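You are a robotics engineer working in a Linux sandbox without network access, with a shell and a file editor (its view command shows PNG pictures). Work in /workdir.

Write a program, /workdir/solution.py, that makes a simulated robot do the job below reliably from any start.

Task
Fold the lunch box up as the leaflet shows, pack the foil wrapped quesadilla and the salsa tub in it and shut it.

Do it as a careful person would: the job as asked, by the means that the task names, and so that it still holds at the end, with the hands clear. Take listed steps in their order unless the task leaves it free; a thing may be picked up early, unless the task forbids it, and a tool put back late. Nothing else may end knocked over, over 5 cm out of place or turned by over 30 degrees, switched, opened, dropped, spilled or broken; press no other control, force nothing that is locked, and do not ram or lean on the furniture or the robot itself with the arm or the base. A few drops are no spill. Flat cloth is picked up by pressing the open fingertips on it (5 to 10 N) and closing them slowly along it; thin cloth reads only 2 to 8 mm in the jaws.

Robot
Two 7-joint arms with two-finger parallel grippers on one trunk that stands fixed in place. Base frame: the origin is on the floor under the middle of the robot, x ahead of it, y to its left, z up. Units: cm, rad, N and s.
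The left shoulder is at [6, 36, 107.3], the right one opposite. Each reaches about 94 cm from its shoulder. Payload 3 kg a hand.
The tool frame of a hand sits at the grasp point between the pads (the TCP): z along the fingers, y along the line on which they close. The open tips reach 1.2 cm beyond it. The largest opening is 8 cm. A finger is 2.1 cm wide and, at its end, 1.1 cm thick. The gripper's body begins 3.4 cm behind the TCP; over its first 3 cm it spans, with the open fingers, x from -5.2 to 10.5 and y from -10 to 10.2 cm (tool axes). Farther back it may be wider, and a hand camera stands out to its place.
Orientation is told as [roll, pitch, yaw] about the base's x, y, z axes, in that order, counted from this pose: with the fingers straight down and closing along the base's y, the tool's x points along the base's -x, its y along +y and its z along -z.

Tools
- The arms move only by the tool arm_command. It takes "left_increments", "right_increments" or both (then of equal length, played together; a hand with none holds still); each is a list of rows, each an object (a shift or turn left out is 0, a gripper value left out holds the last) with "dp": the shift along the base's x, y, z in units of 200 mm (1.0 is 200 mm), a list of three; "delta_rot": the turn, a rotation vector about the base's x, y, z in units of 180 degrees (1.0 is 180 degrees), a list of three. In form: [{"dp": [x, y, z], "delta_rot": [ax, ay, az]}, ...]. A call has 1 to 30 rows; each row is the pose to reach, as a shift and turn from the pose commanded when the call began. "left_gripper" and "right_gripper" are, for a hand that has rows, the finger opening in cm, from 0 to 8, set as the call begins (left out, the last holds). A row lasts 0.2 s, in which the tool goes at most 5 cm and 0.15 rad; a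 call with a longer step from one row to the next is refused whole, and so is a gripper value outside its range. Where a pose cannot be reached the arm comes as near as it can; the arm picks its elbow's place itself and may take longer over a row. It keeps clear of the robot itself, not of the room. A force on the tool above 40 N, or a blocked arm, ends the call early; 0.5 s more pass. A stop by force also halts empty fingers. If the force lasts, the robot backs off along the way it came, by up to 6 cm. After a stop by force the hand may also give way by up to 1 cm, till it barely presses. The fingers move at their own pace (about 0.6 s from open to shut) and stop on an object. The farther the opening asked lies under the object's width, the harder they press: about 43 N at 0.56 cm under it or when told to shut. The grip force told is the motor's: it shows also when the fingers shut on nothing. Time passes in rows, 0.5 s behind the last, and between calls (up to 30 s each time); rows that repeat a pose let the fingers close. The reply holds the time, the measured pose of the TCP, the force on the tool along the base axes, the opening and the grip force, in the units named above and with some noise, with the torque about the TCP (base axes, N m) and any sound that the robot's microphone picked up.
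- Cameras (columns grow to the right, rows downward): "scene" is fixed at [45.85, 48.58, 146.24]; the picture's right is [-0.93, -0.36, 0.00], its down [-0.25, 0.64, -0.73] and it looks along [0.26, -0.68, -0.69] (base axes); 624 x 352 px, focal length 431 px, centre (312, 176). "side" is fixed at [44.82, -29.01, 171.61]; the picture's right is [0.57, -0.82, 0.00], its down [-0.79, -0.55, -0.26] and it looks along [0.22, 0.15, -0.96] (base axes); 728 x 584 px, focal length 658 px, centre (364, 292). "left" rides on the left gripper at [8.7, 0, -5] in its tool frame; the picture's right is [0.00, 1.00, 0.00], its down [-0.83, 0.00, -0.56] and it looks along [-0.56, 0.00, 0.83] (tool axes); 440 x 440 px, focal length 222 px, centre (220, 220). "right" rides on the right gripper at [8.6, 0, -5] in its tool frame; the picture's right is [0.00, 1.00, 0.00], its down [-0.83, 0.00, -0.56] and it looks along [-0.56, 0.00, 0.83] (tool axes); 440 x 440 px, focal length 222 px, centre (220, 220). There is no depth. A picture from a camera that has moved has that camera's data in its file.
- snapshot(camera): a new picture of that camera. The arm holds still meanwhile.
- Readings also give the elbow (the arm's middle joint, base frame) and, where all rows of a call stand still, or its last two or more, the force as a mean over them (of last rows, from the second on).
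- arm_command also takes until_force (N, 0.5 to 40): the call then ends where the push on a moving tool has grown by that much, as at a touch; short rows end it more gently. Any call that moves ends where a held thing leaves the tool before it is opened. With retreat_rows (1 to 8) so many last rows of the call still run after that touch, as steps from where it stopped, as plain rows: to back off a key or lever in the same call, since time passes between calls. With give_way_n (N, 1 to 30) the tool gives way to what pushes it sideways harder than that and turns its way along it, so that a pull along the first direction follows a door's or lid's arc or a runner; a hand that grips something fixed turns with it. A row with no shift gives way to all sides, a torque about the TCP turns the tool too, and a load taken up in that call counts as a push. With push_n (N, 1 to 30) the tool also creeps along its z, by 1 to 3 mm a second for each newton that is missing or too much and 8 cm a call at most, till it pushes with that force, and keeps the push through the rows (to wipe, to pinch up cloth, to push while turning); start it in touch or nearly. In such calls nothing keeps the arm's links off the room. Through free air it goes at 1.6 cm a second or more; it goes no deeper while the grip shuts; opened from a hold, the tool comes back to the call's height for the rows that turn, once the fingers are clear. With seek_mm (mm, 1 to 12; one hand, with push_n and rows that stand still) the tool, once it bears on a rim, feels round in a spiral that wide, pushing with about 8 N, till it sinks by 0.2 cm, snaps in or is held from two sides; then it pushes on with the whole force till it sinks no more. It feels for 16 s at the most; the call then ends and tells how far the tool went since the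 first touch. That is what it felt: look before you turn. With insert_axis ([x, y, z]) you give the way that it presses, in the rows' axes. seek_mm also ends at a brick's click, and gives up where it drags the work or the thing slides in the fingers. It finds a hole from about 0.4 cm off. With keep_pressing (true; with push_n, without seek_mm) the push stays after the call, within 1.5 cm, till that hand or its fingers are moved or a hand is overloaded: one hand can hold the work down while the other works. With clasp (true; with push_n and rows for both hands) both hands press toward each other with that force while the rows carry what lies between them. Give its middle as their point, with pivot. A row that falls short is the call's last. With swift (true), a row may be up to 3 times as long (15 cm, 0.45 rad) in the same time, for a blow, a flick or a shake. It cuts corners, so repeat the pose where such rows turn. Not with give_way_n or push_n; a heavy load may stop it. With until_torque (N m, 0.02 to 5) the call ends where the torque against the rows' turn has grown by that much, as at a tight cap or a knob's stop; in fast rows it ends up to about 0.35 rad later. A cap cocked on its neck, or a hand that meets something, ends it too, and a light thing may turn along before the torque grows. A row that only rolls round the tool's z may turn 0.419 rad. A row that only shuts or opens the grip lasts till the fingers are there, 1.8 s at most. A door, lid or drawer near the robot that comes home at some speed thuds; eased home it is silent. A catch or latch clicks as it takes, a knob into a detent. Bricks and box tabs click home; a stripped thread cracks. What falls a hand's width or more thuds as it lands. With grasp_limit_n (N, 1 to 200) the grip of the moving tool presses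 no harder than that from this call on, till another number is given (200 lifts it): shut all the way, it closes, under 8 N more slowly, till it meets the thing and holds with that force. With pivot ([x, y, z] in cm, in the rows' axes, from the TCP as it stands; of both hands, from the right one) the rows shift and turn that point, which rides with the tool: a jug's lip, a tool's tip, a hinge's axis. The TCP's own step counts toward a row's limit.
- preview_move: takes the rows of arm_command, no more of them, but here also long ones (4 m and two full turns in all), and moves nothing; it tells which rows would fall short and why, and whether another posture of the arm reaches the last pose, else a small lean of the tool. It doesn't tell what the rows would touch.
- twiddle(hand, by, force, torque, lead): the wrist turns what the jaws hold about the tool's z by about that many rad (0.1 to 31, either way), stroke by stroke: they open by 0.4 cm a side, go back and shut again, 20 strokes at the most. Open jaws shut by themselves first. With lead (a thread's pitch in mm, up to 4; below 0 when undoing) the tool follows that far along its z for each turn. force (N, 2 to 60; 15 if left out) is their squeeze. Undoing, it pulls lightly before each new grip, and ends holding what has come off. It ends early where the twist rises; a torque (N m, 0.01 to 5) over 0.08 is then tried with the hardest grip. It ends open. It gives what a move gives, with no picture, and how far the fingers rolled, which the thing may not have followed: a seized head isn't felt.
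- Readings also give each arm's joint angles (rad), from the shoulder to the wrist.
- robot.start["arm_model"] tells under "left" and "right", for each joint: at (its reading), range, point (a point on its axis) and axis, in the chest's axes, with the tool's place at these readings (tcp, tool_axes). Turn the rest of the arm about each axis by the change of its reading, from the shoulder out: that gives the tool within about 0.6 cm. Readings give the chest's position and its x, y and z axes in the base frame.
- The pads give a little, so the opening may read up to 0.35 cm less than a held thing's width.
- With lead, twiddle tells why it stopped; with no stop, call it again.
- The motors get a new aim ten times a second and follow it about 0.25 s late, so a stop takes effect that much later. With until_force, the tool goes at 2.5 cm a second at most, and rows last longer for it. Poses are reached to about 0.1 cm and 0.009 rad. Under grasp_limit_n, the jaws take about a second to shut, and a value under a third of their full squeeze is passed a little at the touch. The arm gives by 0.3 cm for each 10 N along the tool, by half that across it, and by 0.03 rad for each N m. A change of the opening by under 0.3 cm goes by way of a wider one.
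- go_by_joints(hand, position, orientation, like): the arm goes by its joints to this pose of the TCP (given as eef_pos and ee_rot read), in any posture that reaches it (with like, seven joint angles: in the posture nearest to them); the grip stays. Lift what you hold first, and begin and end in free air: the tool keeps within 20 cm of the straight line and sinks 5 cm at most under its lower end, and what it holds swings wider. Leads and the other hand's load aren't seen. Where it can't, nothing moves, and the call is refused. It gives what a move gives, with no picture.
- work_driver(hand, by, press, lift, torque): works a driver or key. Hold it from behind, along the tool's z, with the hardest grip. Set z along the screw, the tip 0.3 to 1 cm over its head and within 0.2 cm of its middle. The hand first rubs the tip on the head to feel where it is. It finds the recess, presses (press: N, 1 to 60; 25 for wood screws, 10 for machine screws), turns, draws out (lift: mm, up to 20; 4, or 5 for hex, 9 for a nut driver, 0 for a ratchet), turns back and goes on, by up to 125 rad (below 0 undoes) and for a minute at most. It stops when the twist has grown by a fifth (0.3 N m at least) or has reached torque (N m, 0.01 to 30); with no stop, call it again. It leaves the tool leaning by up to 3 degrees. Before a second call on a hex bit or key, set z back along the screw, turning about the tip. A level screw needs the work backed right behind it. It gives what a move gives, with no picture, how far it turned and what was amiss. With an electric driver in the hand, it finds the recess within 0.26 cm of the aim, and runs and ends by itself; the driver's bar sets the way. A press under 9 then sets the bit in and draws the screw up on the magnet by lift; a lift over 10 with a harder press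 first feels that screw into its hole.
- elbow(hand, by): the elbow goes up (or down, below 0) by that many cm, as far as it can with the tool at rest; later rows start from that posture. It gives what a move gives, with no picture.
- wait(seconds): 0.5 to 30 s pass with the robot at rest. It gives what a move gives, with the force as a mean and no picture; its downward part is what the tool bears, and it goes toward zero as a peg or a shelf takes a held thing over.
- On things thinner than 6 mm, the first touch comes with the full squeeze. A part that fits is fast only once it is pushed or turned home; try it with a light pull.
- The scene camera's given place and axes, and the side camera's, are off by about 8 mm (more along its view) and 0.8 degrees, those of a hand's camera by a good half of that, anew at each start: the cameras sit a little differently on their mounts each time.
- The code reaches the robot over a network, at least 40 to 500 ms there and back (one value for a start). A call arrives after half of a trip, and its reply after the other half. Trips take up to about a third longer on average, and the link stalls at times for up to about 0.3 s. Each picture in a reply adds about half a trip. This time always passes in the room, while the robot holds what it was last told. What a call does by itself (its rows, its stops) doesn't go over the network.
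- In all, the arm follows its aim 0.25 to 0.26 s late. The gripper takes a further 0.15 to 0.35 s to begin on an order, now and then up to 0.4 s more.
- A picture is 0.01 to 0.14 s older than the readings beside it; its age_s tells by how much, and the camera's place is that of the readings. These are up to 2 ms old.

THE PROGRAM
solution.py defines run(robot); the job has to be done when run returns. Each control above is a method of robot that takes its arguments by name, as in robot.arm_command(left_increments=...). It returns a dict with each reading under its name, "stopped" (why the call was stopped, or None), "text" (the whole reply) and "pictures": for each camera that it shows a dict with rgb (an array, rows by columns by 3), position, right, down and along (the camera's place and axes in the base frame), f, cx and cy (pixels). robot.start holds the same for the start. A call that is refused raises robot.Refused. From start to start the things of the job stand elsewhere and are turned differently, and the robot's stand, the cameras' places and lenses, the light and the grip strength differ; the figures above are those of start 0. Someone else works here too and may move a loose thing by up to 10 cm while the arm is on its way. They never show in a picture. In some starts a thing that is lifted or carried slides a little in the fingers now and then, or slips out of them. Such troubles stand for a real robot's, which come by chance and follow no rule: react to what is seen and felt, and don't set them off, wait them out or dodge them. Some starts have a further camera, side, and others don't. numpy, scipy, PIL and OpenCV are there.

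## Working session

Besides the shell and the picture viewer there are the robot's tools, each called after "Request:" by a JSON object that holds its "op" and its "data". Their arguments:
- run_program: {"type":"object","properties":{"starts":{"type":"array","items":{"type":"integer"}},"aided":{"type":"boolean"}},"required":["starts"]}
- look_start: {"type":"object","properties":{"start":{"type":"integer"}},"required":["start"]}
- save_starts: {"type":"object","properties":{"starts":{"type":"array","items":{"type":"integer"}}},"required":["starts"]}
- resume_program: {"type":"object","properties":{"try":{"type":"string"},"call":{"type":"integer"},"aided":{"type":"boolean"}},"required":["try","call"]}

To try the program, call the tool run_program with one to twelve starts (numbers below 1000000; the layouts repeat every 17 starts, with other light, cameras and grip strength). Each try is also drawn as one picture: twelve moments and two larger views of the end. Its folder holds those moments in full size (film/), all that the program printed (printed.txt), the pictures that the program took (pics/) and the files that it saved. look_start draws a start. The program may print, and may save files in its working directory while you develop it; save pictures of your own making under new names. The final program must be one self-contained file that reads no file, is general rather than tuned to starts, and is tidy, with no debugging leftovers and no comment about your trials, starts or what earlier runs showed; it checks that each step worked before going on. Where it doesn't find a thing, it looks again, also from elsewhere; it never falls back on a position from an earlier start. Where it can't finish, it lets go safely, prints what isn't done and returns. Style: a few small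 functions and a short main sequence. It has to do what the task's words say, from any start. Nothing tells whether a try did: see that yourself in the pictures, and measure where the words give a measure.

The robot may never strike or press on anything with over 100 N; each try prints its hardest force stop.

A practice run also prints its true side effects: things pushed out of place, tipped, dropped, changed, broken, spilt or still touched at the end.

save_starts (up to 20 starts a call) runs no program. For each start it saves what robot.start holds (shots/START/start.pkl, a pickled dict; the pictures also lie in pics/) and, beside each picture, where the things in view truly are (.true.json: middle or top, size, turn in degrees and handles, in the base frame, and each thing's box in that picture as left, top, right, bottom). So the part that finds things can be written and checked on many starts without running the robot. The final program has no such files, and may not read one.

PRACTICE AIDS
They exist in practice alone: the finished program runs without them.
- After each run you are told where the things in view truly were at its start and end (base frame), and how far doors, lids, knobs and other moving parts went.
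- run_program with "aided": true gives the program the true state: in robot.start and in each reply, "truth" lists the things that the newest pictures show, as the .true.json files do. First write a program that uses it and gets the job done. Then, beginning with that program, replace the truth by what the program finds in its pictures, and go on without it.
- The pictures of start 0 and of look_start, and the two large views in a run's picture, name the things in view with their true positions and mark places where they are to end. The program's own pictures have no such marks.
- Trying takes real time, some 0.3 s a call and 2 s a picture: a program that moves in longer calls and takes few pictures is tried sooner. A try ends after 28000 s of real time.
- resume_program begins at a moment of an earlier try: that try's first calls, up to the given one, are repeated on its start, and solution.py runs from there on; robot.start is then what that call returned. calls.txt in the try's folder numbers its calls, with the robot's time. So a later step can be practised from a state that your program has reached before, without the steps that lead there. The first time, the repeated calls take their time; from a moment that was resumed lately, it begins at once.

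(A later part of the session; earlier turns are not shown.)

```bash
cd /workdir && ls && cat src/a_core.py
```

```text
__pycache__
dev
final_105.py
lg.sh
mk.sh
mk2.sh
mkd.sh
ov.sh
pics
res.sh
runs
shots
solution.py
src
src_086
src_089
src_090
src_091
src_092
src_094
src_097
src_098
src_105
st.sh
start0
"""Folds the flat lunch box up, packs the quesadilla and the salsa tub in it and shuts it.

Lengths are in cm, angles in degrees. Places on the box are given as (u, v, w): from the middle of its floor
toward the working arm's own side, toward the lid, and up. So one routine serves either arm.
"""
import re
from contextlib import suppress
from itertools import product

import cv2
import numpy as np
from scipy.optimize import least_squares
from scipy.spatial.transform import Rotation

X, Y, Z = np.eye(3)
DOWN = np.diag([-1., 1., -1.])


class Failed(Exception):
    """A step did not do what it should."""


def check(ok, problem):
    if not ok:
        raise Failed(problem)


# ---------------------------------------------------------------- geometry

def sind(a):
    return np.sin(np.radians(a))


def cosd(a):
    return np.cos(np.radians(a))


def wrap(a):
    return (a + 180) % 360 - 180


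def rot(axis, a):
    return Rotation.from_rotvec(np.radians(a) * axis).as_matrix()


def turn_between(start, end):
    return Rotation.from_matrix(end @ start.T).as_rotvec()


def hand(camera, lean=0., roll=0.):
    """Fingers down with the camera at this azimuth; lean tilts the wrist away from the camera, roll across it."""
    return rot(Z, camera + 180) @ rot(Y, lean) @ rot(X, roll) @ DOWN


def keyed(a, table):
    """The table's other columns, interpolated at a in its first."""
    first, *others = np.transpose(table)
    return [np.interp(a, first, column) for column in others]


class Frame:
    """A place and a turn on the table; with side -1 it is mirrored, for the left arm."""

    def __init__(self, origin, yaw, side=1):
        self.origin, self.yaw, self.side = np.array(origin, float), yaw, side
        self.axes = rot(Z, yaw) @ np.diag([side, 1, 1])

    def of(self, arm):
        return Frame(self.origin, self.yaw, arm.side)

    def point(self, local):
        return self.origin + np.asarray(local, float) @ self.axes.T

    def local(self, point):
        return (point - self.origin) @ self.axes

    def pose(self, local, turn, tool_point=(0, 0, 1.2)):
        """The tool pose that puts a point of the tool, by default the middle of its tips, at this place."""
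        turn = self.axes @ turn
        return self.point(local) - turn @ tool_point, turn @ np.diag([1, self.side, 1])

    def offset(self, pose, by):
        return pose[0] + self.axes @ by, pose[1]


# ---------------------------------------------------------------- arms

def rows_through(start, paths, step, turn):
    """Cuts the arms' paths into rows of poses that are at most step and turn apart."""
    rows = [start]
    for goals in zip(*paths):
        legs = [(p, R, q - p, turn_between(R, S)) for (p, R), (q, S) in zip(rows[-1], goals)]
        count = max(max(1, np.linalg.norm(d) / step, np.linalg.norm(r) / turn) for _, _, d, r in legs)
        for f in np.linspace(0, 1, int(np.ceil(count)) + 1)[1:]:
            rows.append([(p + f * d, Rotation.from_rotvec(f * r).as_matrix() @ R) for p, R, d, r in legs])
    return rows[1:]


class Rig:
    """The robot, its last reply and the clicks that it has heard."""

    def __init__(self, robot):
        self.robot, self.reply, self.clicks = robot, robot.start, 0
        self.left, self.right = self.arms = Arm(self, 'left', -1), Arm(self, 'right', 1)
        self.left.other, self.right.other = self.right, self.left

    def call(self, control, **arguments):
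        try:
            self.reply = {**self.reply, 'stopped': None, 'text': '', **getattr(self.robot, control)(**arguments)}
        except self.robot.Refused as refusal:
            raise Failed(f'the robot refused: {refusal}')
        self.clicks += ' '.join(re.findall('heard.*', self.reply['text'])).count('click')
        if self.reply['stopped']:
            for arm in self.arms:
                arm.aim = arm.pose
        return self.reply['stopped']

    def play(self, paths, step=4.5, turn=.14, jolts=0, **options):
        """Moves arms together along lists of poses.

        The move goes on after a thing has left the fingers, and after as many other stops as there may be jolts.
        """
        rows = rows_through([arm.aim for arm in paths], paths.values(), step, turn)
        while rows:
            part = rows[:30]
            for arm, poses in zip(paths, zip(*part)):
                p, R = arm.aim
                options[arm.name + '_increments'] = [
                    dict(dp=((q - p) / 20).tolist(), delta_rot=(turn_between(R, S) / np.pi).tolist()) for q, S in poses]
                arm.aim = poses[-1]
            stopped = self.call('arm_command', **options)
            if stopped:
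                jolts -= 'left the tool' not in stopped
                check(jolts >= 0, stopped)
                row = min([len(part), *map(int, re.findall(r'row (\d+)', stopped))])
                rows = rows_through([arm.aim for arm in paths], zip(*rows[row - 1:]), step, turn)
            else:
                rows = rows[30:]
        for arm in paths:
            miss = np.linalg.norm(arm.pose[0] - arm.aim[0])
            short = miss > 2 and 'push_n' not in options
            if short or 'push_n' in options or (miss > .4 and np.linalg.norm(arm.force) < 3):
                arm.find_aim()
            check(not short, f'the {arm.name} arm fell short')


class Arm:
    def __init__(self, rig, name, side):
        self.rig, self.name, self.side = rig, name, side
        self.aim = self.pose

    def reading(self, name):
        return np.array(self.rig.reply[f'{self.name}_{name}'], float)

    @property
    def pose(self):
        return self.reading('eef_pos'), Rotation.from_euler('xyz', self.reading('ee_rot')).as_matrix() @ DOWN

    @property
    def force(self):
        return self.reading('contact_force')

    @property
    def gap(self):
        return float(self.reading('finger_gap'))

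    def find_aim(self):
        """The motors aim at the measured pose, less what the arm gives under its load."""
        p, R = self.pose
        self.aim = p - R @ (self.force @ R * [.015, .015, .03]), R

    def move(self, *path, grip=None, **options):
        if grip is not None:
            options[self.name + '_gripper'] = min(grip, 8)
        self.rig.play({self: path}, **options)

    def stay(self, rows=2, **options):
        self.move(*[self.aim] * rows, **options)

    def shift(self, by, **options):
        self.move((self.aim[0] + by, self.aim[1]), **options)

    def reach(self, *path, **options):
        """Moves, then takes out the error that is left."""
        self.move(*path, **options)
        if np.linalg.norm(self.pose[0] - path[-1][0]) > .07:
            self.aim = self.pose
            self.move(path[-1])

    def feel(self, *path):
        """Goes slowly along a path. Tells whether it got to the end without meeting anything."""
        with suppress(Failed):
            self.move(*path, step=.35, until_force=5)
            return True

    def chain(self, angles):
        """The tool's place and axes, and the places of the joints, at these joint angles."""
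        start = self.rig.robot.start
        model, place, turn, joints = start['arm_model'][self.name], np.array(start['chest position']), np.eye(3), []
        for axis, point, a in zip(np.array(model['axis']), model['point'], angles - model['at']):
            joints.append(place + turn @ point)
            turn = turn @ rot(axis, np.degrees(a))
            place = joints[-1] - turn @ point
        return place + turn @ model['tcp'], turn @ np.transpose(model['tool_axes']), joints

    def posture(self, pose, elbow_out, twist):
        """Joint angles for a pose, with the elbow that far outside the upright plane through shoulder and tool.

        The forearm's twist is near the given one, or with None for the elbow just that.
        """
        (p, R), k = pose, -self.side
        low, high = np.transpose(self.rig.robot.start['arm_model'][self.name]['range'])
        shoulder = self.chain(low)[2][1]
        bearing = np.arctan2(p[1] - shoulder[1], p[0] - shoulder[0])
        roll = (k * (np.arctan2(R[1, 0], R[0, 0]) - bearing) + np.pi - 2.35) % (2 * np.pi) - 3.93
        usual = np.array([-k * bearing, .3, 0, 2.2, twist, .6, roll - twist])
        outward = k * np.array([-np.sin(bearing), np.cos(bearing), 0])

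        def misfit(angles):
            place, axes, joints = self.chain(angles)
            swivel = angles[4] - usual[4] if elbow_out is None else .2 * ((joints[3] - shoulder) @ outward - elbow_out)
            return np.r_[place - p, 20 * turn_between(R, axes), swivel, .05 * (angles - usual)]
        first = np.clip(usual, low + .1, high - .1)
        return least_squares(misfit, first, bounds=(low + .05, high - .05), xtol=1e-4, ftol=1e-4).x

    def fly(self, pose, via=0 * Z, grip=None, elbow_out=0., twist=0., rise=True):
        """Goes by the joints to a place off the pose, in a posture fit for the work there, and straight on to it."""
        over = pose[0] + via
        if rise and self.aim[0][2] < over[2] - .5:
            self.shift((over[2] - self.aim[0][2]) * Z)
        if grip is not None and abs(self.gap - grip) > .3:
            self.stay(grip=grip)
        stopped = self.rig.call('go_by_joints', hand=self.name, position=over.tolist(),
                                orientation=Rotation.from_matrix(pose[1] @ DOWN).as_euler('xyz').tolist(),
                                like=self.posture(pose, elbow_out, twist).tolist())
        self.aim = self.pose
        check(not stopped, stopped)
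        if via.any():
            self.move(pose)

    def rise(self, height):
        """Goes straight up, a little at a time, and does not let the elbow swing out."""
        for z in np.arange(height, self.aim[0][2] + .5, -4)[::-1]:
            if abs(self.reading('elbow')[1]) > 40:
                self.rig.call('elbow', hand=self.name, by=30)
            self.shift((z - self.aim[0][2]) * Z)

    def press(self, newtons):
        """From 5 mm above the card, presses on it with this force and none sideways."""
        self.shift(-(.5 + newtons / 50) * Z, step=.2)
        for _ in range(3):
            error = self.force - newtons * Z
            if np.abs(error).max() < 2.2:
                break
            self.move(*[(self.aim[0] + np.clip(error / [50, 50, 32], -.4, .4), self.aim[1])] * 3)

    def bear_down(self, newtons):
        """Presses straight down and keeps that up till the hand is moved again."""
        self.stay(8, push_n=newtons, insert_axis=[0, 0, -1], keep_pressing=True)

    def ease_off(self, newtons):
        """Lifts the hand by small steps till it presses down no harder than this."""
        for _ in range(15):
            if self.force[2] > newtons:
                higher = self.aim[0] + np.clip((self.force[2] - newtons) / 30, .05, .3) * Z
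                self.move(*[(higher, self.aim[1])] * 5, jolts=1)

    def let_go(self, back, gap):
        self.stay(grip=gap, grasp_limit_n=200)
        self.shift(-back * self.aim[1][:, 2])
```

```bash
cd /workdir && cat src/d_steps.py
```

```text
# ---------------------------------------------------------------- fingers on the card

def face(crease, flat, up, a, r):
    """The point r from the crease on the outside of a panel that is folded by a, and the outside's normal."""
    normal = sind(a) * flat - cosd(a) * up
    return crease + r * (cosd(a) * flat + sind(a) * up) + .15 * normal, normal


def bearing(frame, contact, turn, gap=0., toward=None, overlap=0.):
    """The pose in which a fingertip bears on a panel: the one that lies toward a direction, or else both, shut."""
    point, normal = contact
    sides = (-1, 1) if toward is None else (np.sign(turn[:, 1] @ toward),)
    finger = np.array([(x, k * (gap / 2 + back * (1.1 + .41 * d)), 1.2 - d)
                       for k in sides for x in (-1, 1) for back in (0, 1) for d in (0, 1.6)])
    tip = np.array([0, np.mean(sides) * (gap / 2 + (1.1 + .41 * overlap if overlap else .55)), 1.2 - overlap])
    return frame.pose(point + normal * ((tip - finger) @ turn.T @ normal).max(), turn, tip)


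def standing(frame, u, v, w, turn):
    """The pose with the fingertips over (u, v) and their lowest corner at w."""
    return frame.pose((u, v, w + .9 * abs(turn[2, 0])), turn)


def on_front(frame, u, lean, fold, depth=2.2, tipped=0.):
    """The pose that grips the front wall at this fold, with the floor tipped up about its back crease."""
    foot, a = np.array([u, 5.27 - 10.54 * cosd(tipped), .15 + 10.54 * sind(tipped)]), fold + tipped
    return frame.pose(foot + (4.93 - depth) * np.array([0, -cosd(a), sind(a)]), rot(X, 90 - a) @ hand(0, lean))


def grip_card(arm):
    arm.stay(grip=0)
    check(.12 < arm.gap < .6, 'the card is not in the fingers')


def stand_on(arm, frame, u, v, turn, newtons):
    arm.reach(standing(frame, u, v, .8, turn))
    arm.press(newtons)


def lift_off(arm, height=0.):
    arm.shift(1.6 * Z, step=.5, jolts=1)
    if height:
        arm.shift(height * Z)


# ---------------------------------------------------------------- making room

# Pairs of places on the flat blank for two fingertips.
PRESS_POINTS = np.array([[(-12.5, 3, 0), (12.5, 3, 0)], [(0, -7.5, 0), (0, 17.5, 0)],
                         [(-12, -3, 0), (5, 16, 0)], [(12, -3, 0), (-5, 16, 0)]])


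def feel_table(job):
    """Touches the blank at a handy place, which gives the table's height."""
    arm, points = job.right, job.box.frame.point(PRESS_POINTS.reshape(-1, 3))
    x, y, _ = min(points, key=lambda point: np.hypot(point[0] - 48, point[1] + 20))
    arm.fly(job.at(x, y).pose((0, 0, 2), hand(0)), 10 * Z, 0)
    arm.stay(15, push_n=6)
    check(arm.force[2] > 2, 'the table was not felt')
    job.sight.table = arm.pose[0][2] - 1.5
    lift_off(arm)
    job.look(arm)


def get_bearings(job):
    """Finds the blank, then learns from it the table's height and how the cameras sit."""
    job.survey()
    job.sight.learn_wood(job.pictures)
    job.find_box(job.pictures, spread=180, calibrate=True)
    feel_table(job)
    job.find_box(job.pictures, spread=8, calibrate=True)
    job.edge, job.right_end = job.sight.table_sides(job.pictures)
    job.find_loose_food()


def grasp_turn(job, food):
    """The turn of the hand that closes across the food and keeps clear of the wall beside the table, or None."""
    wrist = [(6.5 * cosd(a), 6.5 * sind(a)) for a in range(0, 360, 30)]
    outline = np.array([(10.5, 0), *product((-3.2, 3.2), (-11, 11)), *wrist])

    def cost(camera):
        skew = abs(wrap(2 * (camera - food.frame.yaw))) / 2 if food is job.quesadilla else 0
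        clear = food.frame.origin[1] + (outline @ hand(camera)[1, :2]).min() > job.right_end - .7
        return skew / 15 + abs(camera - 180) / 200 if clear and skew < 20 else np.inf
    camera = min(range(96, 277), key=cost)
    return hand(camera) if cost(camera) < np.inf else None


def slide(arm, start, by, turn):
    """Shut fingertips come down on a thing's top and pull it along."""
    for height in (9, 5):
        arm.fly((start + height * Z, turn), grip=0)
    arm.feel((start + 1.5 * Z, turn))
    arm.stay(10, push_n=5)
    check(arm.force[2] > 1 and arm.pose[0][2] > start[2] + .4, 'the food is not under the fingertips')
    arm.shift(by, step=.3, push_n=5)
    lift_off(arm)
    arm.fly((start + by + 9 * Z, turn), rise=False)


def pick(job, food):
    """Takes the food by its upper part, so that the hand need not go deep into the box."""
    arm, off_middle = job.right, .7 if food is job.quesadilla else 0

    def pose(height, turn):
        return food.frame.point((0, 0, height)) + off_middle * turn[:, 0], turn

    def still_there():
        return job.sight.fills_outline(food, *job.snap(arm, gap=arm.gap))
    for _ in range(8):
        before, turn = food.frame.origin, grasp_turn(job, food)
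        cramped = np.maximum((40, job.right_end + 12, 0) - before, 0)
        place, turn = pose(11, hand(100) if turn is None else turn)
        arm.fly((place + cramped, turn), 3 * Z, 7.4)
        job.find_food(food, job.snap(arm))
        turn = grasp_turn(job, food)
        if np.linalg.norm(food.frame.origin - before) > 2.5:
            continue
        if turn is None:
            slide(arm, food.frame.point((0, 0, food.height)) - .8 * Y, 4 * Y, hand(96, -6))
            job.find_food(food, job.snap(arm))
            continue
        if not arm.feel(pose(11, turn)):
            job.right_end += .8
            continue
        arm.reach(pose(4, turn), step=3)
        if arm.feel(pose(food.height + .25, turn)) and still_there():
            arm.stay(3, grip=0, grasp_limit_n=15)
            if 3.5 < arm.gap < 5.2:
                job.carried = food
                return arm.shift(3 * Z, step=2)
            arm.stay(grip=7.4)
    raise Failed(f'the {food.name} is not in the fingers')


def carry_food(job, *path):
    for pose in path:
        job.right.move(pose, step=3)
        check(job.right.gap > 3, f'the {job.carried.name} slipped out')


def lower(job, *path):
    """Lowers the food until it stands. If it slips out on the way, the fingertips feel it lie there."""
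    arm = job.right
    touched = not arm.feel(*path)
    low = arm.pose[0][2] < path[-1][0][2] + 1.3
    check(low and (touched or arm.gap > 3), f'the {job.carried.name} was not set down')
    job.carried = None


def leave_food(arm):
    arm.stay(grip=arm.gap + .6, grasp_limit_n=200, jolts=1)
    arm.shift(4 * Z, step=1.5)


def lay_down(job):
    """Puts the carried food on a free place by the table's right end."""
    sight, food = job.sight, job.carried
    free = job.bare.copy()
    for other in job.others(food):
        sight.paint(free, other.outline, 0)
    y = max(job.right_end + 12, -43)
    room = cv2.distanceTransform(free, cv2.DIST_L2, 3)[:, np.searchsorted(sight.ys, y)] * sight.CELL
    x = sight.xs[(10 * np.minimum(room, 5) - abs(sight.xs - 52)).argmax()]
    food.frame = Frame((x, y, sight.table), 0)
    low, turn = food.frame.point((0, 0, food.height + .2)), hand(180)
    carry_food(job, (np.r_[x, y, job.right.aim[0][2]], turn), (low + 2 * Z, turn))
    lower(job, (low, turn))
    leave_food(job.right)
    job.right.shift(6 * Z)


def set_aside(job, food):
    """Moves food that lies within the sweep of the flaps out of it."""
    if food.outline[:, 1].max() > -36.5:
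        pick(job, food)
        lay_down(job)
        job.find_food(food, job.snap(job.right))


def drag(job, goal):
    """Two fingertips pull the blank along. It slips under them, so they go a quarter farther than it should."""
    start, middle = job.box.frame, np.array([0, 4, 0])
    turn = np.clip(1.25 * wrap(goal.yaw - start.yaw), -50, 50)
    shift = 1.25 * (goal.point(middle) - start.point(middle))

    def frame_at(f):
        yaw = start.yaw + f * turn
        return Frame(start.point(middle) + f * shift - rot(Z, yaw) @ middle, yaw)

    def azimuth(pair):
        return np.degrees(np.arctan2(*(pair[0] - pair[1])[1::-1]))

    def awkward(pair):
        nearest = min(frame_at(f).point(pair)[:, 0].min() for f in (0, 1))
        return abs(wrap(start.yaw + azimuth(pair) + turn / 2 - 82)) + 20 * max(0, job.edge + 3 - nearest)
    pair = min([*PRESS_POINTS, *PRESS_POINTS[:, ::-1]], key=awkward)

    def pose(arm, f, w):
        frame, point = frame_at(f), pair[job.arms.index(arm)]
        lean = np.clip(56 - frame.point(point)[0], 0, 18)
        upright = frame.axes @ hand(azimuth(pair) + 90 + 90 * arm.side)
        return Frame(frame.point(point), 0).pose((0, 0, w + sind(lean)), rot(Y, lean) @ upright)
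    for arm in job.arms:
        arm.fly(pose(arm, 0, 8), grip=0, elbow_out=3 - 4 * arm.side)
    job.play({arm: [pose(arm, 0, .7)] for arm in job.arms}, step=2)
    job.play({arm: [arm.aim] * 5 for arm in job.arms}, push_n=5)
    job.box.frame = frame_at(.5)
    with suppress(Failed):
        job.play({arm: [pose(arm, f, arm.aim[0][2] - pose(arm, 0, 0)[0][2]) for f in np.linspace(0, 1, 8)[1:]]
                  for arm in job.arms}, step=.7, push_n=5)
        job.box.frame = frame_at(.8)
    away = (0, .3), (0, .6), (0, 2), (0, 8), (5, 22)
    job.play({arm: [(arm.aim[0] + (0, -arm.side * out, up), arm.aim[1]) for out, up in away] for arm in job.arms})


def bring_to_edge(job):
    """Turns the blank in the open, then lays it with its front wall over the table's edge."""
    for _ in range(12):
        for arm in job.arms:
            job.view(arm)
        job.find_box(job.snap(*job.arms), ('front', 'back') if job.box.folds['front'] else ())
        goal, (u, v, _) = job.at(job.edge + 7.2, -9), job.at(job.edge + 7.2, -9).local(job.box.frame.origin)
        turn = abs(wrap(goal.yaw - job.box.frame.yaw))
        if turn < 4 and abs(u) < 1.5 and abs(v) < .8:
            return
        drag(job, goal if turn < 25 else job.at(max(job.edge + 13, 40), -11))
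    raise Failed('the blank does not follow the fingers')


# ---------------------------------------------------------------- front and back walls

def lift_front(job):
    """The right hand holds the blank down while a pad of the left lifts the overhanging wall, then grips it."""
    left, right = job.arms
    frame, turn = job.frame(left), rot(X, 17) @ hand(0, -8)

    def pad(a, overlap, bite, gap=7.):
        r = 4.93 - bite
        edge = face(np.array([6.1, -5.27, .15]), -Y, Z, a, r)[0]
        return frame.pose(edge + overlap * rot(X, 17) @ -Z, turn, (0, -np.sign(turn[1, 1]) * gap / 2, 1.2))
    left.fly(pad(0, -3.5, -2.5), 6 * Z, 7, elbow_out=7)
    right.fly(standing(job.frame(right), 6, 5.8, 4, hand(0, -6)), 4 * Z, 8, elbow_out=None if job.edge < 33 else 7)
    right.reach(standing(job.frame(right), 6, 5.8, .8, hand(0, -6)))
    left.reach(*[pad(0, 1.2, bite) for bite in (-1.5, -.6, .4)], step=.5)
    right.press(26)
    job.box.frame = Frame(frame.point((0, .5, 0)), frame.yaw)
    frame = job.frame(left)
    lifting = (0, 1.2, 0), (12, 1.2, .2), (25, 1.2, .15), (40, 1.63, .1), (60, 2.2, .1)
    left.move(*[pad(a, *keyed(a, lifting)) for a in (3, 7, 12, 18, 25, 32, 39, 46, 53, 60, 67)], step=1)
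    for gap in (4.5, 2):
        left.move(pad(69, 2.2, 0, gap), grip=gap)
    right.ease_off(15)
    left.move(pad(69, 2.2, 0, .3), grip=0, jolts=1)
    check(.12 < left.gap < .9, 'the front wall is not in the fingers')
    job.holder = left


def raise_front(job):
    """Creases the back wall by tipping the floor up, and folds the front wall far over so that it stays up."""
    left, right = job.arms
    bring_to_edge(job)
    lift_front(job)
    frame, turn = job.frame(right), hand(270, 30)

    def wall(fold, tipped=0):
        return on_front(frame.of(left), 6.1, -8, fold, tipped=tipped)
    lift_off(right)
    right.move(*[standing(frame, 11.4, *place) for place in ((12, 3, hand(0)), (12, 3, turn), (7.8, 1.5, turn))])
    stand_on(right, frame, 11.4, 7.8, turn, 14)
    left.move(*[wall(69 - a, a) for a in (*range(0, 69, 4), *range(60, 19, -5))], step=1.5)
    lift_off(right)
    right.move(standing(frame, 11.4, 10, 8, turn), standing(frame, 11.4, 20, 14, turn))
    left.move(*[wall(a, 4) for a in (65, 80, 90, 100, 108, 115, 108, 100)], step=1.5)
    nearer = np.clip(frame.origin[0] - 45.7, 0, 2) * -X
    left.move(*[(wall(a, 4)[0] + f * nearer, wall(a, 4)[1]) for a, f in ((90, .4), (80, .8), (68, 1))], step=1)
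    job.box.frame = Frame(frame.origin + nearer, frame.yaw)
    release(job, 4.2)
    job.look(right, dict(front=60, back=19))
    check(job.box.folds['front'] > 40, 'the front wall does not stay up')


def raise_back(job):
    """The left hand pins a side flap while the right sweeps the lid, and with it the back wall, far over."""
    left, right = job.arms
    left.fly(standing(job.frame(left), 17, 0, 4, hand(0, -8)), 7 * Z, 6, elbow_out=5)
    stand_on(left, job.frame(left), 17, 0, hand(0, -8), 20)
    frame = job.look(right, dict(front=job.box.folds['front'], back=max(job.box.folds['back'], 19)))
    crease, turn, start = np.array([3.5, 5.27, .15]), hand(270, 20), job.box.folds['back']
    check(start > 9, 'the lid does not stand off the table')

    def by_edge(a, overlap, behind=0):
        return frame.pose(face(crease + behind * Y, Y, Z, a, 19.7)[0], turn, (1, 0, 1.2 - overlap))

    def by_face(a, r=None):
        r = r or np.interp(a, (75, 110, 140), (17.7, 16, 12))
        return frame.pose(face(crease, Y, Z, a, r)[0], turn, (1, 0, 1.2))
    overlap = np.clip(19.7 * sind(start) - 1.5, 1.5, 4)
    right.fly(frame.offset(by_edge(start, 0), (8, 0, 12)), grip=0)
    right.fly(by_edge(start, -3, 1.5), 5 * Z)
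    right.move(by_edge(start, overlap, 1.5))
    right.move(*[by_edge(a, np.interp(a, (start, 70), (overlap, 2))) for a in np.linspace(start, 70, 12)],
               *[by_face(a) for a in range(75, 141, 5)], step=2.5)
    right.move(by_face(146), step=.5)
    right.move(*[by_face(a) for a in range(140, 64, -5)], by_face(65, 23), step=3)
    lift_off(left, 9)
    job.look(right, dict(front=60, back=70, lid=0))
    check(job.box.folds['back'] > 55, 'the back wall does not stay up')


# ---------------------------------------------------------------- ears and side walls

# Grips on the front wall: the place along it, the hand's lean, the wall's fold, the depth and the elbow's place.
CARRYING, LEANING, UPRIGHT = (5.2, -4, 80, 2.2, 7), (5.2, -29, 82, 2.2, None), (3.6, -2, 80, 2.2, 8)
LOCKED = (4.2, -33, 88, 1.8, -2)


def release(job, gap=2.5):
    if job.holder:
        job.holder.let_go(7, gap)
        job.box.folds['front'] = 88 if job.grip is LOCKED else 62
        job.holder = job.grip = None


def swing_front(job, fold):
    """Turns the holder about the front crease till the wall stands at this fold."""
    frame, (p, R) = job.box.frame, job.holder.aim
    crease, turn = frame.point((0, -5.27, .15)), frame.axes @ rot(X, job.box.folds['front'] - fold) @ frame.axes.T
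    job.holder.move((crease + turn @ (p - crease), turn @ R), turn=.06)
    job.box.folds['front'] = fold


def take_hold(job, arm, grip):
    (u, lean, fold, depth, *posture), frame = grip, job.frame(arm)
    first, via, gap = (fold, frame.axes @ (5, -5, 4), 3) if grip is LOCKED else (76, 3 * Z, 6)
< truncated lines 338-422 >
...m, folds, top):
    """The holder lifts the box so that a finger gets under the side flap's end, which is then folded up to top."""
    frame, holder, turn, usual = job.frame(arm), job.holder, hand(0, -28), job.box.folds['front']
    swing_front(job, folds[0])
    p, R = holder.aim

    def lifted(f):
        return p + 4.3 * f * Z, frame.axes @ rot(-Y, 6 * f) @ frame.axes.T @ R

    def under(point, overlap):
        return frame.pose(point, turn, (-1, 0, 1.2 - overlap))

    def by_edge(a, overlap, out=0):
        return under((8.33 + 10.75 * cosd(a) + out, -3, .15 + 10.75 * sind(a)), overlap)
    holder.move(lifted(1), step=1)
    arm.fly(under((21, -3, 6.3), -2), 3 * Z, 0, elbow_out=4 - 6 * arm.side)
    arm.move(under((21, -3, 6.3), 3.5), under((19.7, -3, 6.3), 3.5), step=2)
    fractions = np.linspace(0, 1, 8)
    job.play({arm: [under((19.5 - 2.9 * f ** 1.5, -3, 6.3 + .8 * f), 3.3) for f in fractions],
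              holder: [lifted(1 - f) for f in fractions]}, step=.7)
    arm.move(*[by_edge(a, np.interp(a, (40, 70), (3.3, 2))) for a in range(45, 71, 5)], step=1.5)
    swing_front(job, folds[1])
    over = [bearing(frame, on_flap(a, 9, -3), turn) for a in np.linspace(72, top, 6)]
    arm.move(*over, *over[::-1], by_edge(60, 2), by_edge(50, 2), by_edge(42, 2, 1.5), by_edge(42, -5, 1.5), step=1.5)
    swing_front(job, usual)
    job.look(arm, {arm.name + ' side': 45, 'back': job.box.folds['back']})
    check(job.box.folds[arm.name + ' side'] > 30, 'the side flap does not stay up')


def roll_in(job, arm):
    """One finger stands the side flap up and rolls it over the ears, then the other closes on it from outside."""
    frame = job.frame(arm)

    def inner_wall(a):
        rim = min(.75 * a, 70)
        crease = np.array([8.33 - .7 * sind(rim), -.7, 5.24 + .7 * cosd(rim)])
        contact = face(crease, Z, -X, a, np.interp(a, (90, 145), (3.5, 3.4)))
        return bearing(frame, contact, hand(270, 0, np.interp(a, (40, 100), (20, 4))), 5, -X)
    job.clicks, start = 0, min(job.box.folds[arm.name + ' side'] - 6, 46)
    up = [bearing(frame, on_flap(a, 10.75, -.7), hand(270, 0, 20), 5, -X, 1.6) for a in np.linspace(start, 90, 8)]
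    arm.fly(frame.offset(up[0], 1.5 * X), 6 * Z, 5, elbow_out=1 - 3 * arm.side)
    arm.move(*up, step=1.5)
    arm.move(*[inner_wall(a) for a in range(10, 141, 10)], step=1)
    arm.move(frame.pose((8, -.7, 1.9), hand(270, 0, 2)), step=.5)
    for gap in (3.2, 1.4):
        arm.stay(grip=gap)


def click_home(job, arm):
    """Pinches the double wall and presses on its rim with the palm. Tells whether the tabs clicked into the floor."""
    def press_rim(rows):
        with suppress(Failed):
            arm.stay(rows, push_n=28)
    arm.reach(job.frame(arm).pose((8, -.7, 1.15), hand(270)), step=.3)
    arm.stay(3, grip=.85)
    press_rim(14)
    arm.stay(3, grip=3, jolts=2)
    if job.clicks < 2:
        arm.shift(1.7 * Z)
        arm.stay(grip=1.4)
        return False
    locked = [f'{arm.name} {panel}' for panel in ('side', 'rim', 'inner', 'front ear', 'back ear')]
    job.box.folds.update(dict.fromkeys(locked, 90), front=88, back=88)
    press_rim(10)
    arm.shift(8 * Z)
    return True


FIRST_PLACE, SECOND_PLACE, LAST_PLACE = (53, -10), (54, -17), (48, -5)


def fold_right_ears(job):
    arm = job.right
    hold_box(job, job.left, LEANING, FIRST_PLACE)
    if job.box.folds['right back ear'] < 30:
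        start_back_ear(job, arm)
    fold_ear(job, arm, 'front', FRONT_EAR, 0, 165, elbow_out=-2)
    job.look(arm, dict(back=job.box.folds['back']))
    fold_ear(job, arm, 'back', BACK_EAR, 30, 165, elbow_out=-12, twist=2)
    job.view(arm, rise=False)
    job.look(arm, dict(back=job.box.folds['back']), ('right front ear', 'right back ear'), fly=False)


def crease_right_flap(job):
    hold_box(job, job.left, LEANING, FIRST_PLACE)
    crease_flap(job, job.right, (78, 72), 112)


def fold_left_ears(job):
    arm = job.left
    hold_box(job, job.right, UPRIGHT, FIRST_PLACE)
    fold_ear(job, arm, 'front', FRONT_EAR, 0, 145, elbow_out=10)
    job.look(arm, dict(back=job.box.folds['back']), ['left front ear'])


def lock_right_side(job):
    """The left hand keeps both walls upright, by the back wall and the front ear, while the right rolls its side in.

    The rim only drops between the walls when the front wall leans out a little, so the left hand eases off for that.
    """
    left, right = job.arms
    if job.box.folds['right inner']:
        return
    frame = hold_box(job, right, UPRIGHT, FIRST_PLACE)

    def clamp(u, v, w):
        return frame.pose((u, v, w), hand(180, 75), (-1.05, 4, 1.2))
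    swing_front(job, 90)
    left.fly(clamp(14, 11, 7.5), 4 * Z, 8, elbow_out=4)
    left.move(clamp(8.6, 11, 6.2), clamp(8.6, 6.4, 6.2), step=1.5)
    left.reach(clamp(8.1, 5.55, 5.6), step=.6)
    left.bear_down(15)
    release(job)
    job.holder = left
    job.look(right, {'front': 92, 'back': 87, 'right side': job.box.folds['right side']})
    check(min(job.box.folds['front'], job.box.folds['back']) > 81, 'the walls are not held upright')
    roll_in(job, right)
    for newtons in (2.9, 2, 15, 1.4, 15, 5):
        left.ease_off(newtons)
        if click_home(job, right):
            left.shift(1.5 * Z, step=.5)
            left.move(frame.offset(left.aim, (7, 1, 1)), frame.offset(left.aim, (10, 1, 9)))
            job.holder = None
            return
        left.bear_down(15)
    raise Failed('the tabs did not click home')


def crease_left_flap(job):
    arm = job.left
    hold_box(job, job.right, LOCKED, SECOND_PLACE)
    if job.box.folds['left back ear'] < 30:
        start_back_ear(job, arm)
    fold_ear(job, arm, 'back', BACK_EAR, 35, 163, elbow_out=None)
    fold_ear(job, arm, 'front', FRONT_EAR_LOCKED, 55, 168, elbow_out=10)
    job.look(arm, folded=('left front ear', 'left back ear'))
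    crease_flap(job, arm, (88, 88), 88)


def lock_left_side(job):
    """The tabs drag on the floor here, so the hand first pinches them into place with a slight lift."""
    arm = job.left
    if job.box.folds['left inner']:
        return
    hold_box(job, job.right, LOCKED, SECOND_PLACE)
    roll_in(job, arm)
    release(job)
    arm.shift(.4 * Z, step=.1, grip=.85)
    arm.stay(grip=1.4)
    check(any(click_home(job, arm) for _ in range(5)), 'the tabs did not click home')


# ---------------------------------------------------------------- packing and shutting

def place_box(job):
    """Carries the open box to where both hands can get at it from the sides."""
    hold_box(job, job.left, LOCKED, LAST_PLACE)
    release(job)


def slide_fallen(job, food):
    """Slides fallen food to where it can be taken again or, within the box, to the nearer of the two places."""
    arm, turn, back = job.right, hand(270), 1.2 if food is job.quesadilla else 0
    for tries in range(4):
        frame = job.frame(arm)
        u, v, _ = frame.local(food.frame.origin)
        placed = 1.8 < abs(u) < 3.2 and (tries or not back)
        if u < 8 and (placed or tries == 3):
            job.packed[food] = np.sign(u)
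        if u > 21 or food in job.packed:
            return
        arm.fly(frame.pose((22, -2, 10), turn), grip=0)
        if u < 8:
            top, by, roll = (u, min(v, -.3 - back)), (1.6 * (2.5 * np.sign(u) - u), back, 0), 0
        else:
            top, by, roll = (u + .3, v), (min(24 - u, 9), 0, 0), 18
        slide(arm, frame.point((*top, food.height + .3)), frame.axes @ by, frame.axes @ hand(270, 0, roll))
        arm.move(frame.pose((22, -2, 10), turn))
        if not job.find_in_box(food):
            job.find_food(food, job.snap(arm))


def pack(job, food):
    """The quesadilla goes right up to the back wall, which leaves room for the tuck flap in front of it."""
    arm, (u, v, w) = job.right, (2.1, .1, 1.2) if food is job.quesadilla else (2.5, -.3, 2.3)
    u *= -job.packed.get(job.quesadilla, -1)
    job.view(job.left, 17.5)
    slide_fallen(job, food)
    if food in job.packed:
        return
    pick(job, food)
    turn = hand(270)
    carry_food(job, job.frame(arm).pose((20, -1, 4), turn))
    frame = job.look(job.left, fly=False).of(arm)
    carry_food(job, *[frame.pose(place, turn) for place in ((15, -.9, 7.5), (u, -.9, 7.5))])
    lower(job, *[frame.pose(place, turn) for place in ((u, -.9, w + .6), (u, v, w + .5), (u, v, w))])
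    job.packed[food] = np.sign(u)
    leave_food(arm)
    arm.move(frame.pose((u, -2, 9), turn), frame.pose((22, -3, 9), turn))


HINGE = np.array([0, 5.53, 5.18])


def along_lid(a):
    return np.array([0, -sind(a), cosd(a)])


def fold_wing(job, arm):
    """From the side, one finger turns the lid's wing in, and both then pinch it flat against the lid."""
    frame, turn = job.frame(arm), hand(180, 70)
    crease = HINGE + 6.5 * along_lid(-3) + 7.2 * X
    path = [bearing(frame, face(crease, X, -Y, a, 3), turn, 4, -Y) for a in (*range(0, 91, 10), *range(99, 136, 9))]
    arm.fly(frame.offset(path[0], (5, 1.2, 0)), 6 * Z, 4, elbow_out=2 - 2 * arm.side)
    arm.move(frame.offset(path[0], 1.2 * Y), *path, step=1.5)
    arm.move(*[frame.pose(crease + (-2.5, -.2, 0), turn)] * 6, step=.5, grip=0, grasp_limit_n=15)
    check(.35 < arm.gap < 3, 'the wing is not in the fingers')
    job.holder, job.box.folds[arm.name + ' wing'] = arm, 103


def leave_wing(job, arm):
    arm.stay(grip=5, grasp_limit_n=200)
    arm.move(job.frame(arm).offset(arm.aim, (8, 0, 1)), step=2)


def astride(frame, lid, flap, roll):
    """One finger on the lid and the other on its tuck flap, which that sets to the given fold."""
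    turn = rot(X, roll) @ hand(0, -8)
    reach = 10.17 + .15 * np.tan(np.radians(flap / 2)) - 3.5 * sind(flap - 90 + lid - roll) / sind(flap)
    place = HINGE + X + reach * along_lid(lid) + .15 * along_lid(lid - 90)
    return frame.pose(place, turn, (0, np.sign(turn[1, 1]) * 1.75, 1.2))


# For each angle of the lid: the tuck flap's fold and the hand's roll.
SHUTTING = (-3, 110, -30), (60, 112, 15), (68, 110, 14), (76, 100, 9), (84, 92, 3), (91.5, 90, 0)


def fold_wings(job):
    left, right = job.arms
    frame = job.look(left, dict(lid=job.box.folds['lid']))
    top = [frame.pose(HINGE + 3.5 * X + r * along_lid(-3), hand(0, -12)) for r in (15.6, 11.6)]
    left.fly(top[0], 3 * Z, 4, elbow_out=5)
    left.move(top[1], step=2)
    grip_card(left)
    fold_wing(job, right)
    left.let_go(5, 4)
    left.move(frame.offset(left.aim, 18 * X))
    fold_wing(job, left)
    leave_wing(job, right)


def tuck_lid(job):
    """The right hand folds the tuck flap and leads it in behind the front wall; the left holds lid, then box, still."""
    left, right = job.arms
    if job.holder is not left:
        check(job.box.folds['lid'] < 20, 'the lid hangs half open')
        fold_wing(job, left)
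    frame = job.look(right, dict(lid=0))
    crease, turn = HINGE + X + 10.17 * along_lid(-3), rot(X, -30) @ hand(0, -8)
    contacts = [face(crease, along_lid(-3), along_lid(87), a, 3.3) for a in range(0, 101, 10)]
    path = [bearing(frame, contact, turn, 3.5, -Y) for contact in contacts]
    right.fly(frame.offset(path[0], 1.5 * Y), 5 * Z, 3.5)
    right.move(*path, astride(frame, *SHUTTING[0]), step=1.5)
    leave_wing(job, left)

    def rim(u, w):
        return job.frame(left).pose((u, -1, w), hand(180, 80), (-1.05, 0, 1.2))

    def close(*angles):
        right.move(*[astride(frame, a, *keyed(a, SHUTTING)) for a in angles], step=1.2)
    left.move(rim(15, 10), rim(8.3, 7), step=2.5)
    left.reach(rim(8.15, 5.9))
    left.bear_down(12)
    close(*range(0, 51, 5))
    left.find_aim()
    left.move(*[frame.of(left).offset(left.aim, by) for by in ((0, 0, .4), (.3, 0, .8), (8, 0, 3))], step=2)
    close(55, 60, 63, 66, 69, 72, 76, 80, 84, 88, 90)
    lift_off(right, 8)
    left.move(frame.of(left).offset(left.aim, (2, 0, 16)))
    job.holder = None


def see_lid_down(job):
    box = job.box
    job.view(job.right)
    guesses = [(box.frame, {**box.folds, 'lid': a, 'tuck': 90}) for a in (92, 60, 40, 20, 0)]
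    match = job.sight.best_fit(box, job.snap(job.right), (), guesses)
    check(match > .5 and box.folds['lid'] > 70, 'the lid sprang open')


def shut_lid(job):
    """Tucks the lid in, presses it down, feels its height and sees that it stays."""
    arm = job.right
    if job.box.folds['lid'] < 70:
        tuck_lid(job)
    see_lid_down(job)
    arm.fly(job.frame(arm).pose((0, -3.2, 7.5), hand(0, -8)), 4 * Z, 0)
    arm.stay(14, push_n=8)
    height = arm.pose[0][2] - 1.2 - job.sight.table
    lift_off(arm)
    check(height < 5.7, 'the lid is not right down')
    see_lid_down(job)


# ---------------------------------------------------------------- the job

def clear_hands(job):
    """Frees both hands from the box, the one that holds it last, takes them up and apart and puts down any food."""
    if job.right.gap < 3:
        job.carried = None
    arms = sorted(job.arms, key=lambda arm: arm is job.holder)
    job.holder = job.grip = None
    for arm in arms:
        laden = job.carried and arm is job.right
        arm.find_aim()
        with suppress(Failed):
            if not laden:
                arm.stay(grip=np.clip(4.5, arm.gap + .6, arm.gap + 2.5) if arm.gap > .12 else 0, grasp_limit_n=200)
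            arm.shift(Z, step=.5, jolts=1)
            arm.shift(-6 * arm.aim[1][:, 2], step=2)
            arm.rise(job.sight.table + (10 if laden else 24))
    for arm in arms:
        with suppress(Failed):
            arm.shift(-arm.side * np.clip(16 + arm.side * (arm.aim[0][1] + 10), 0, 12) * Y)
    if job.carried:
        lay_down(job)


def recover(job):
    """Lets go and looks the table over afresh."""
    clear_hands(job)
    if job.edge:
        job.survey()
        creases = 'front', 'back', 'lid', 'left side', 'right side'
        check(job.sight.find_again(job.box, job.pictures, creases), 'the box is not in sight')
        job.find_loose_food()


def attempt(job, step, *arguments):
    """Does a step, with five more tries if it fails. Returns None, or the last problem."""
    problem = None
    for _ in range(6):
        try:
            if problem:
                recover(job)
            return step(job, *arguments)
        except Failed as failure:
            problem = failure
    return problem


def run(robot):
    job = Job(robot)
    steps = [(get_bearings,), *[(set_aside, food) for food in job.food], (raise_front,), (raise_back,),
             (fold_right_ears,), (crease_right_flap,), (fold_left_ears,), (lock_right_side,),
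             (crease_left_flap,), (lock_left_side,), (place_box,), *[(pack, food) for food in job.food],
             (fold_wings,), (shut_lid,)]
    for number, step in enumerate(steps):
        problem = attempt(job, *step)
        if problem:
            with suppress(Failed):
                clear_hands(job)
            print(f'Stopped: {problem}. Not done:', ', '.join(s[0].__name__.replace('_', ' ') for s in steps[number:]))
            return
    print('The lunch box is folded, packed and shut.')
```

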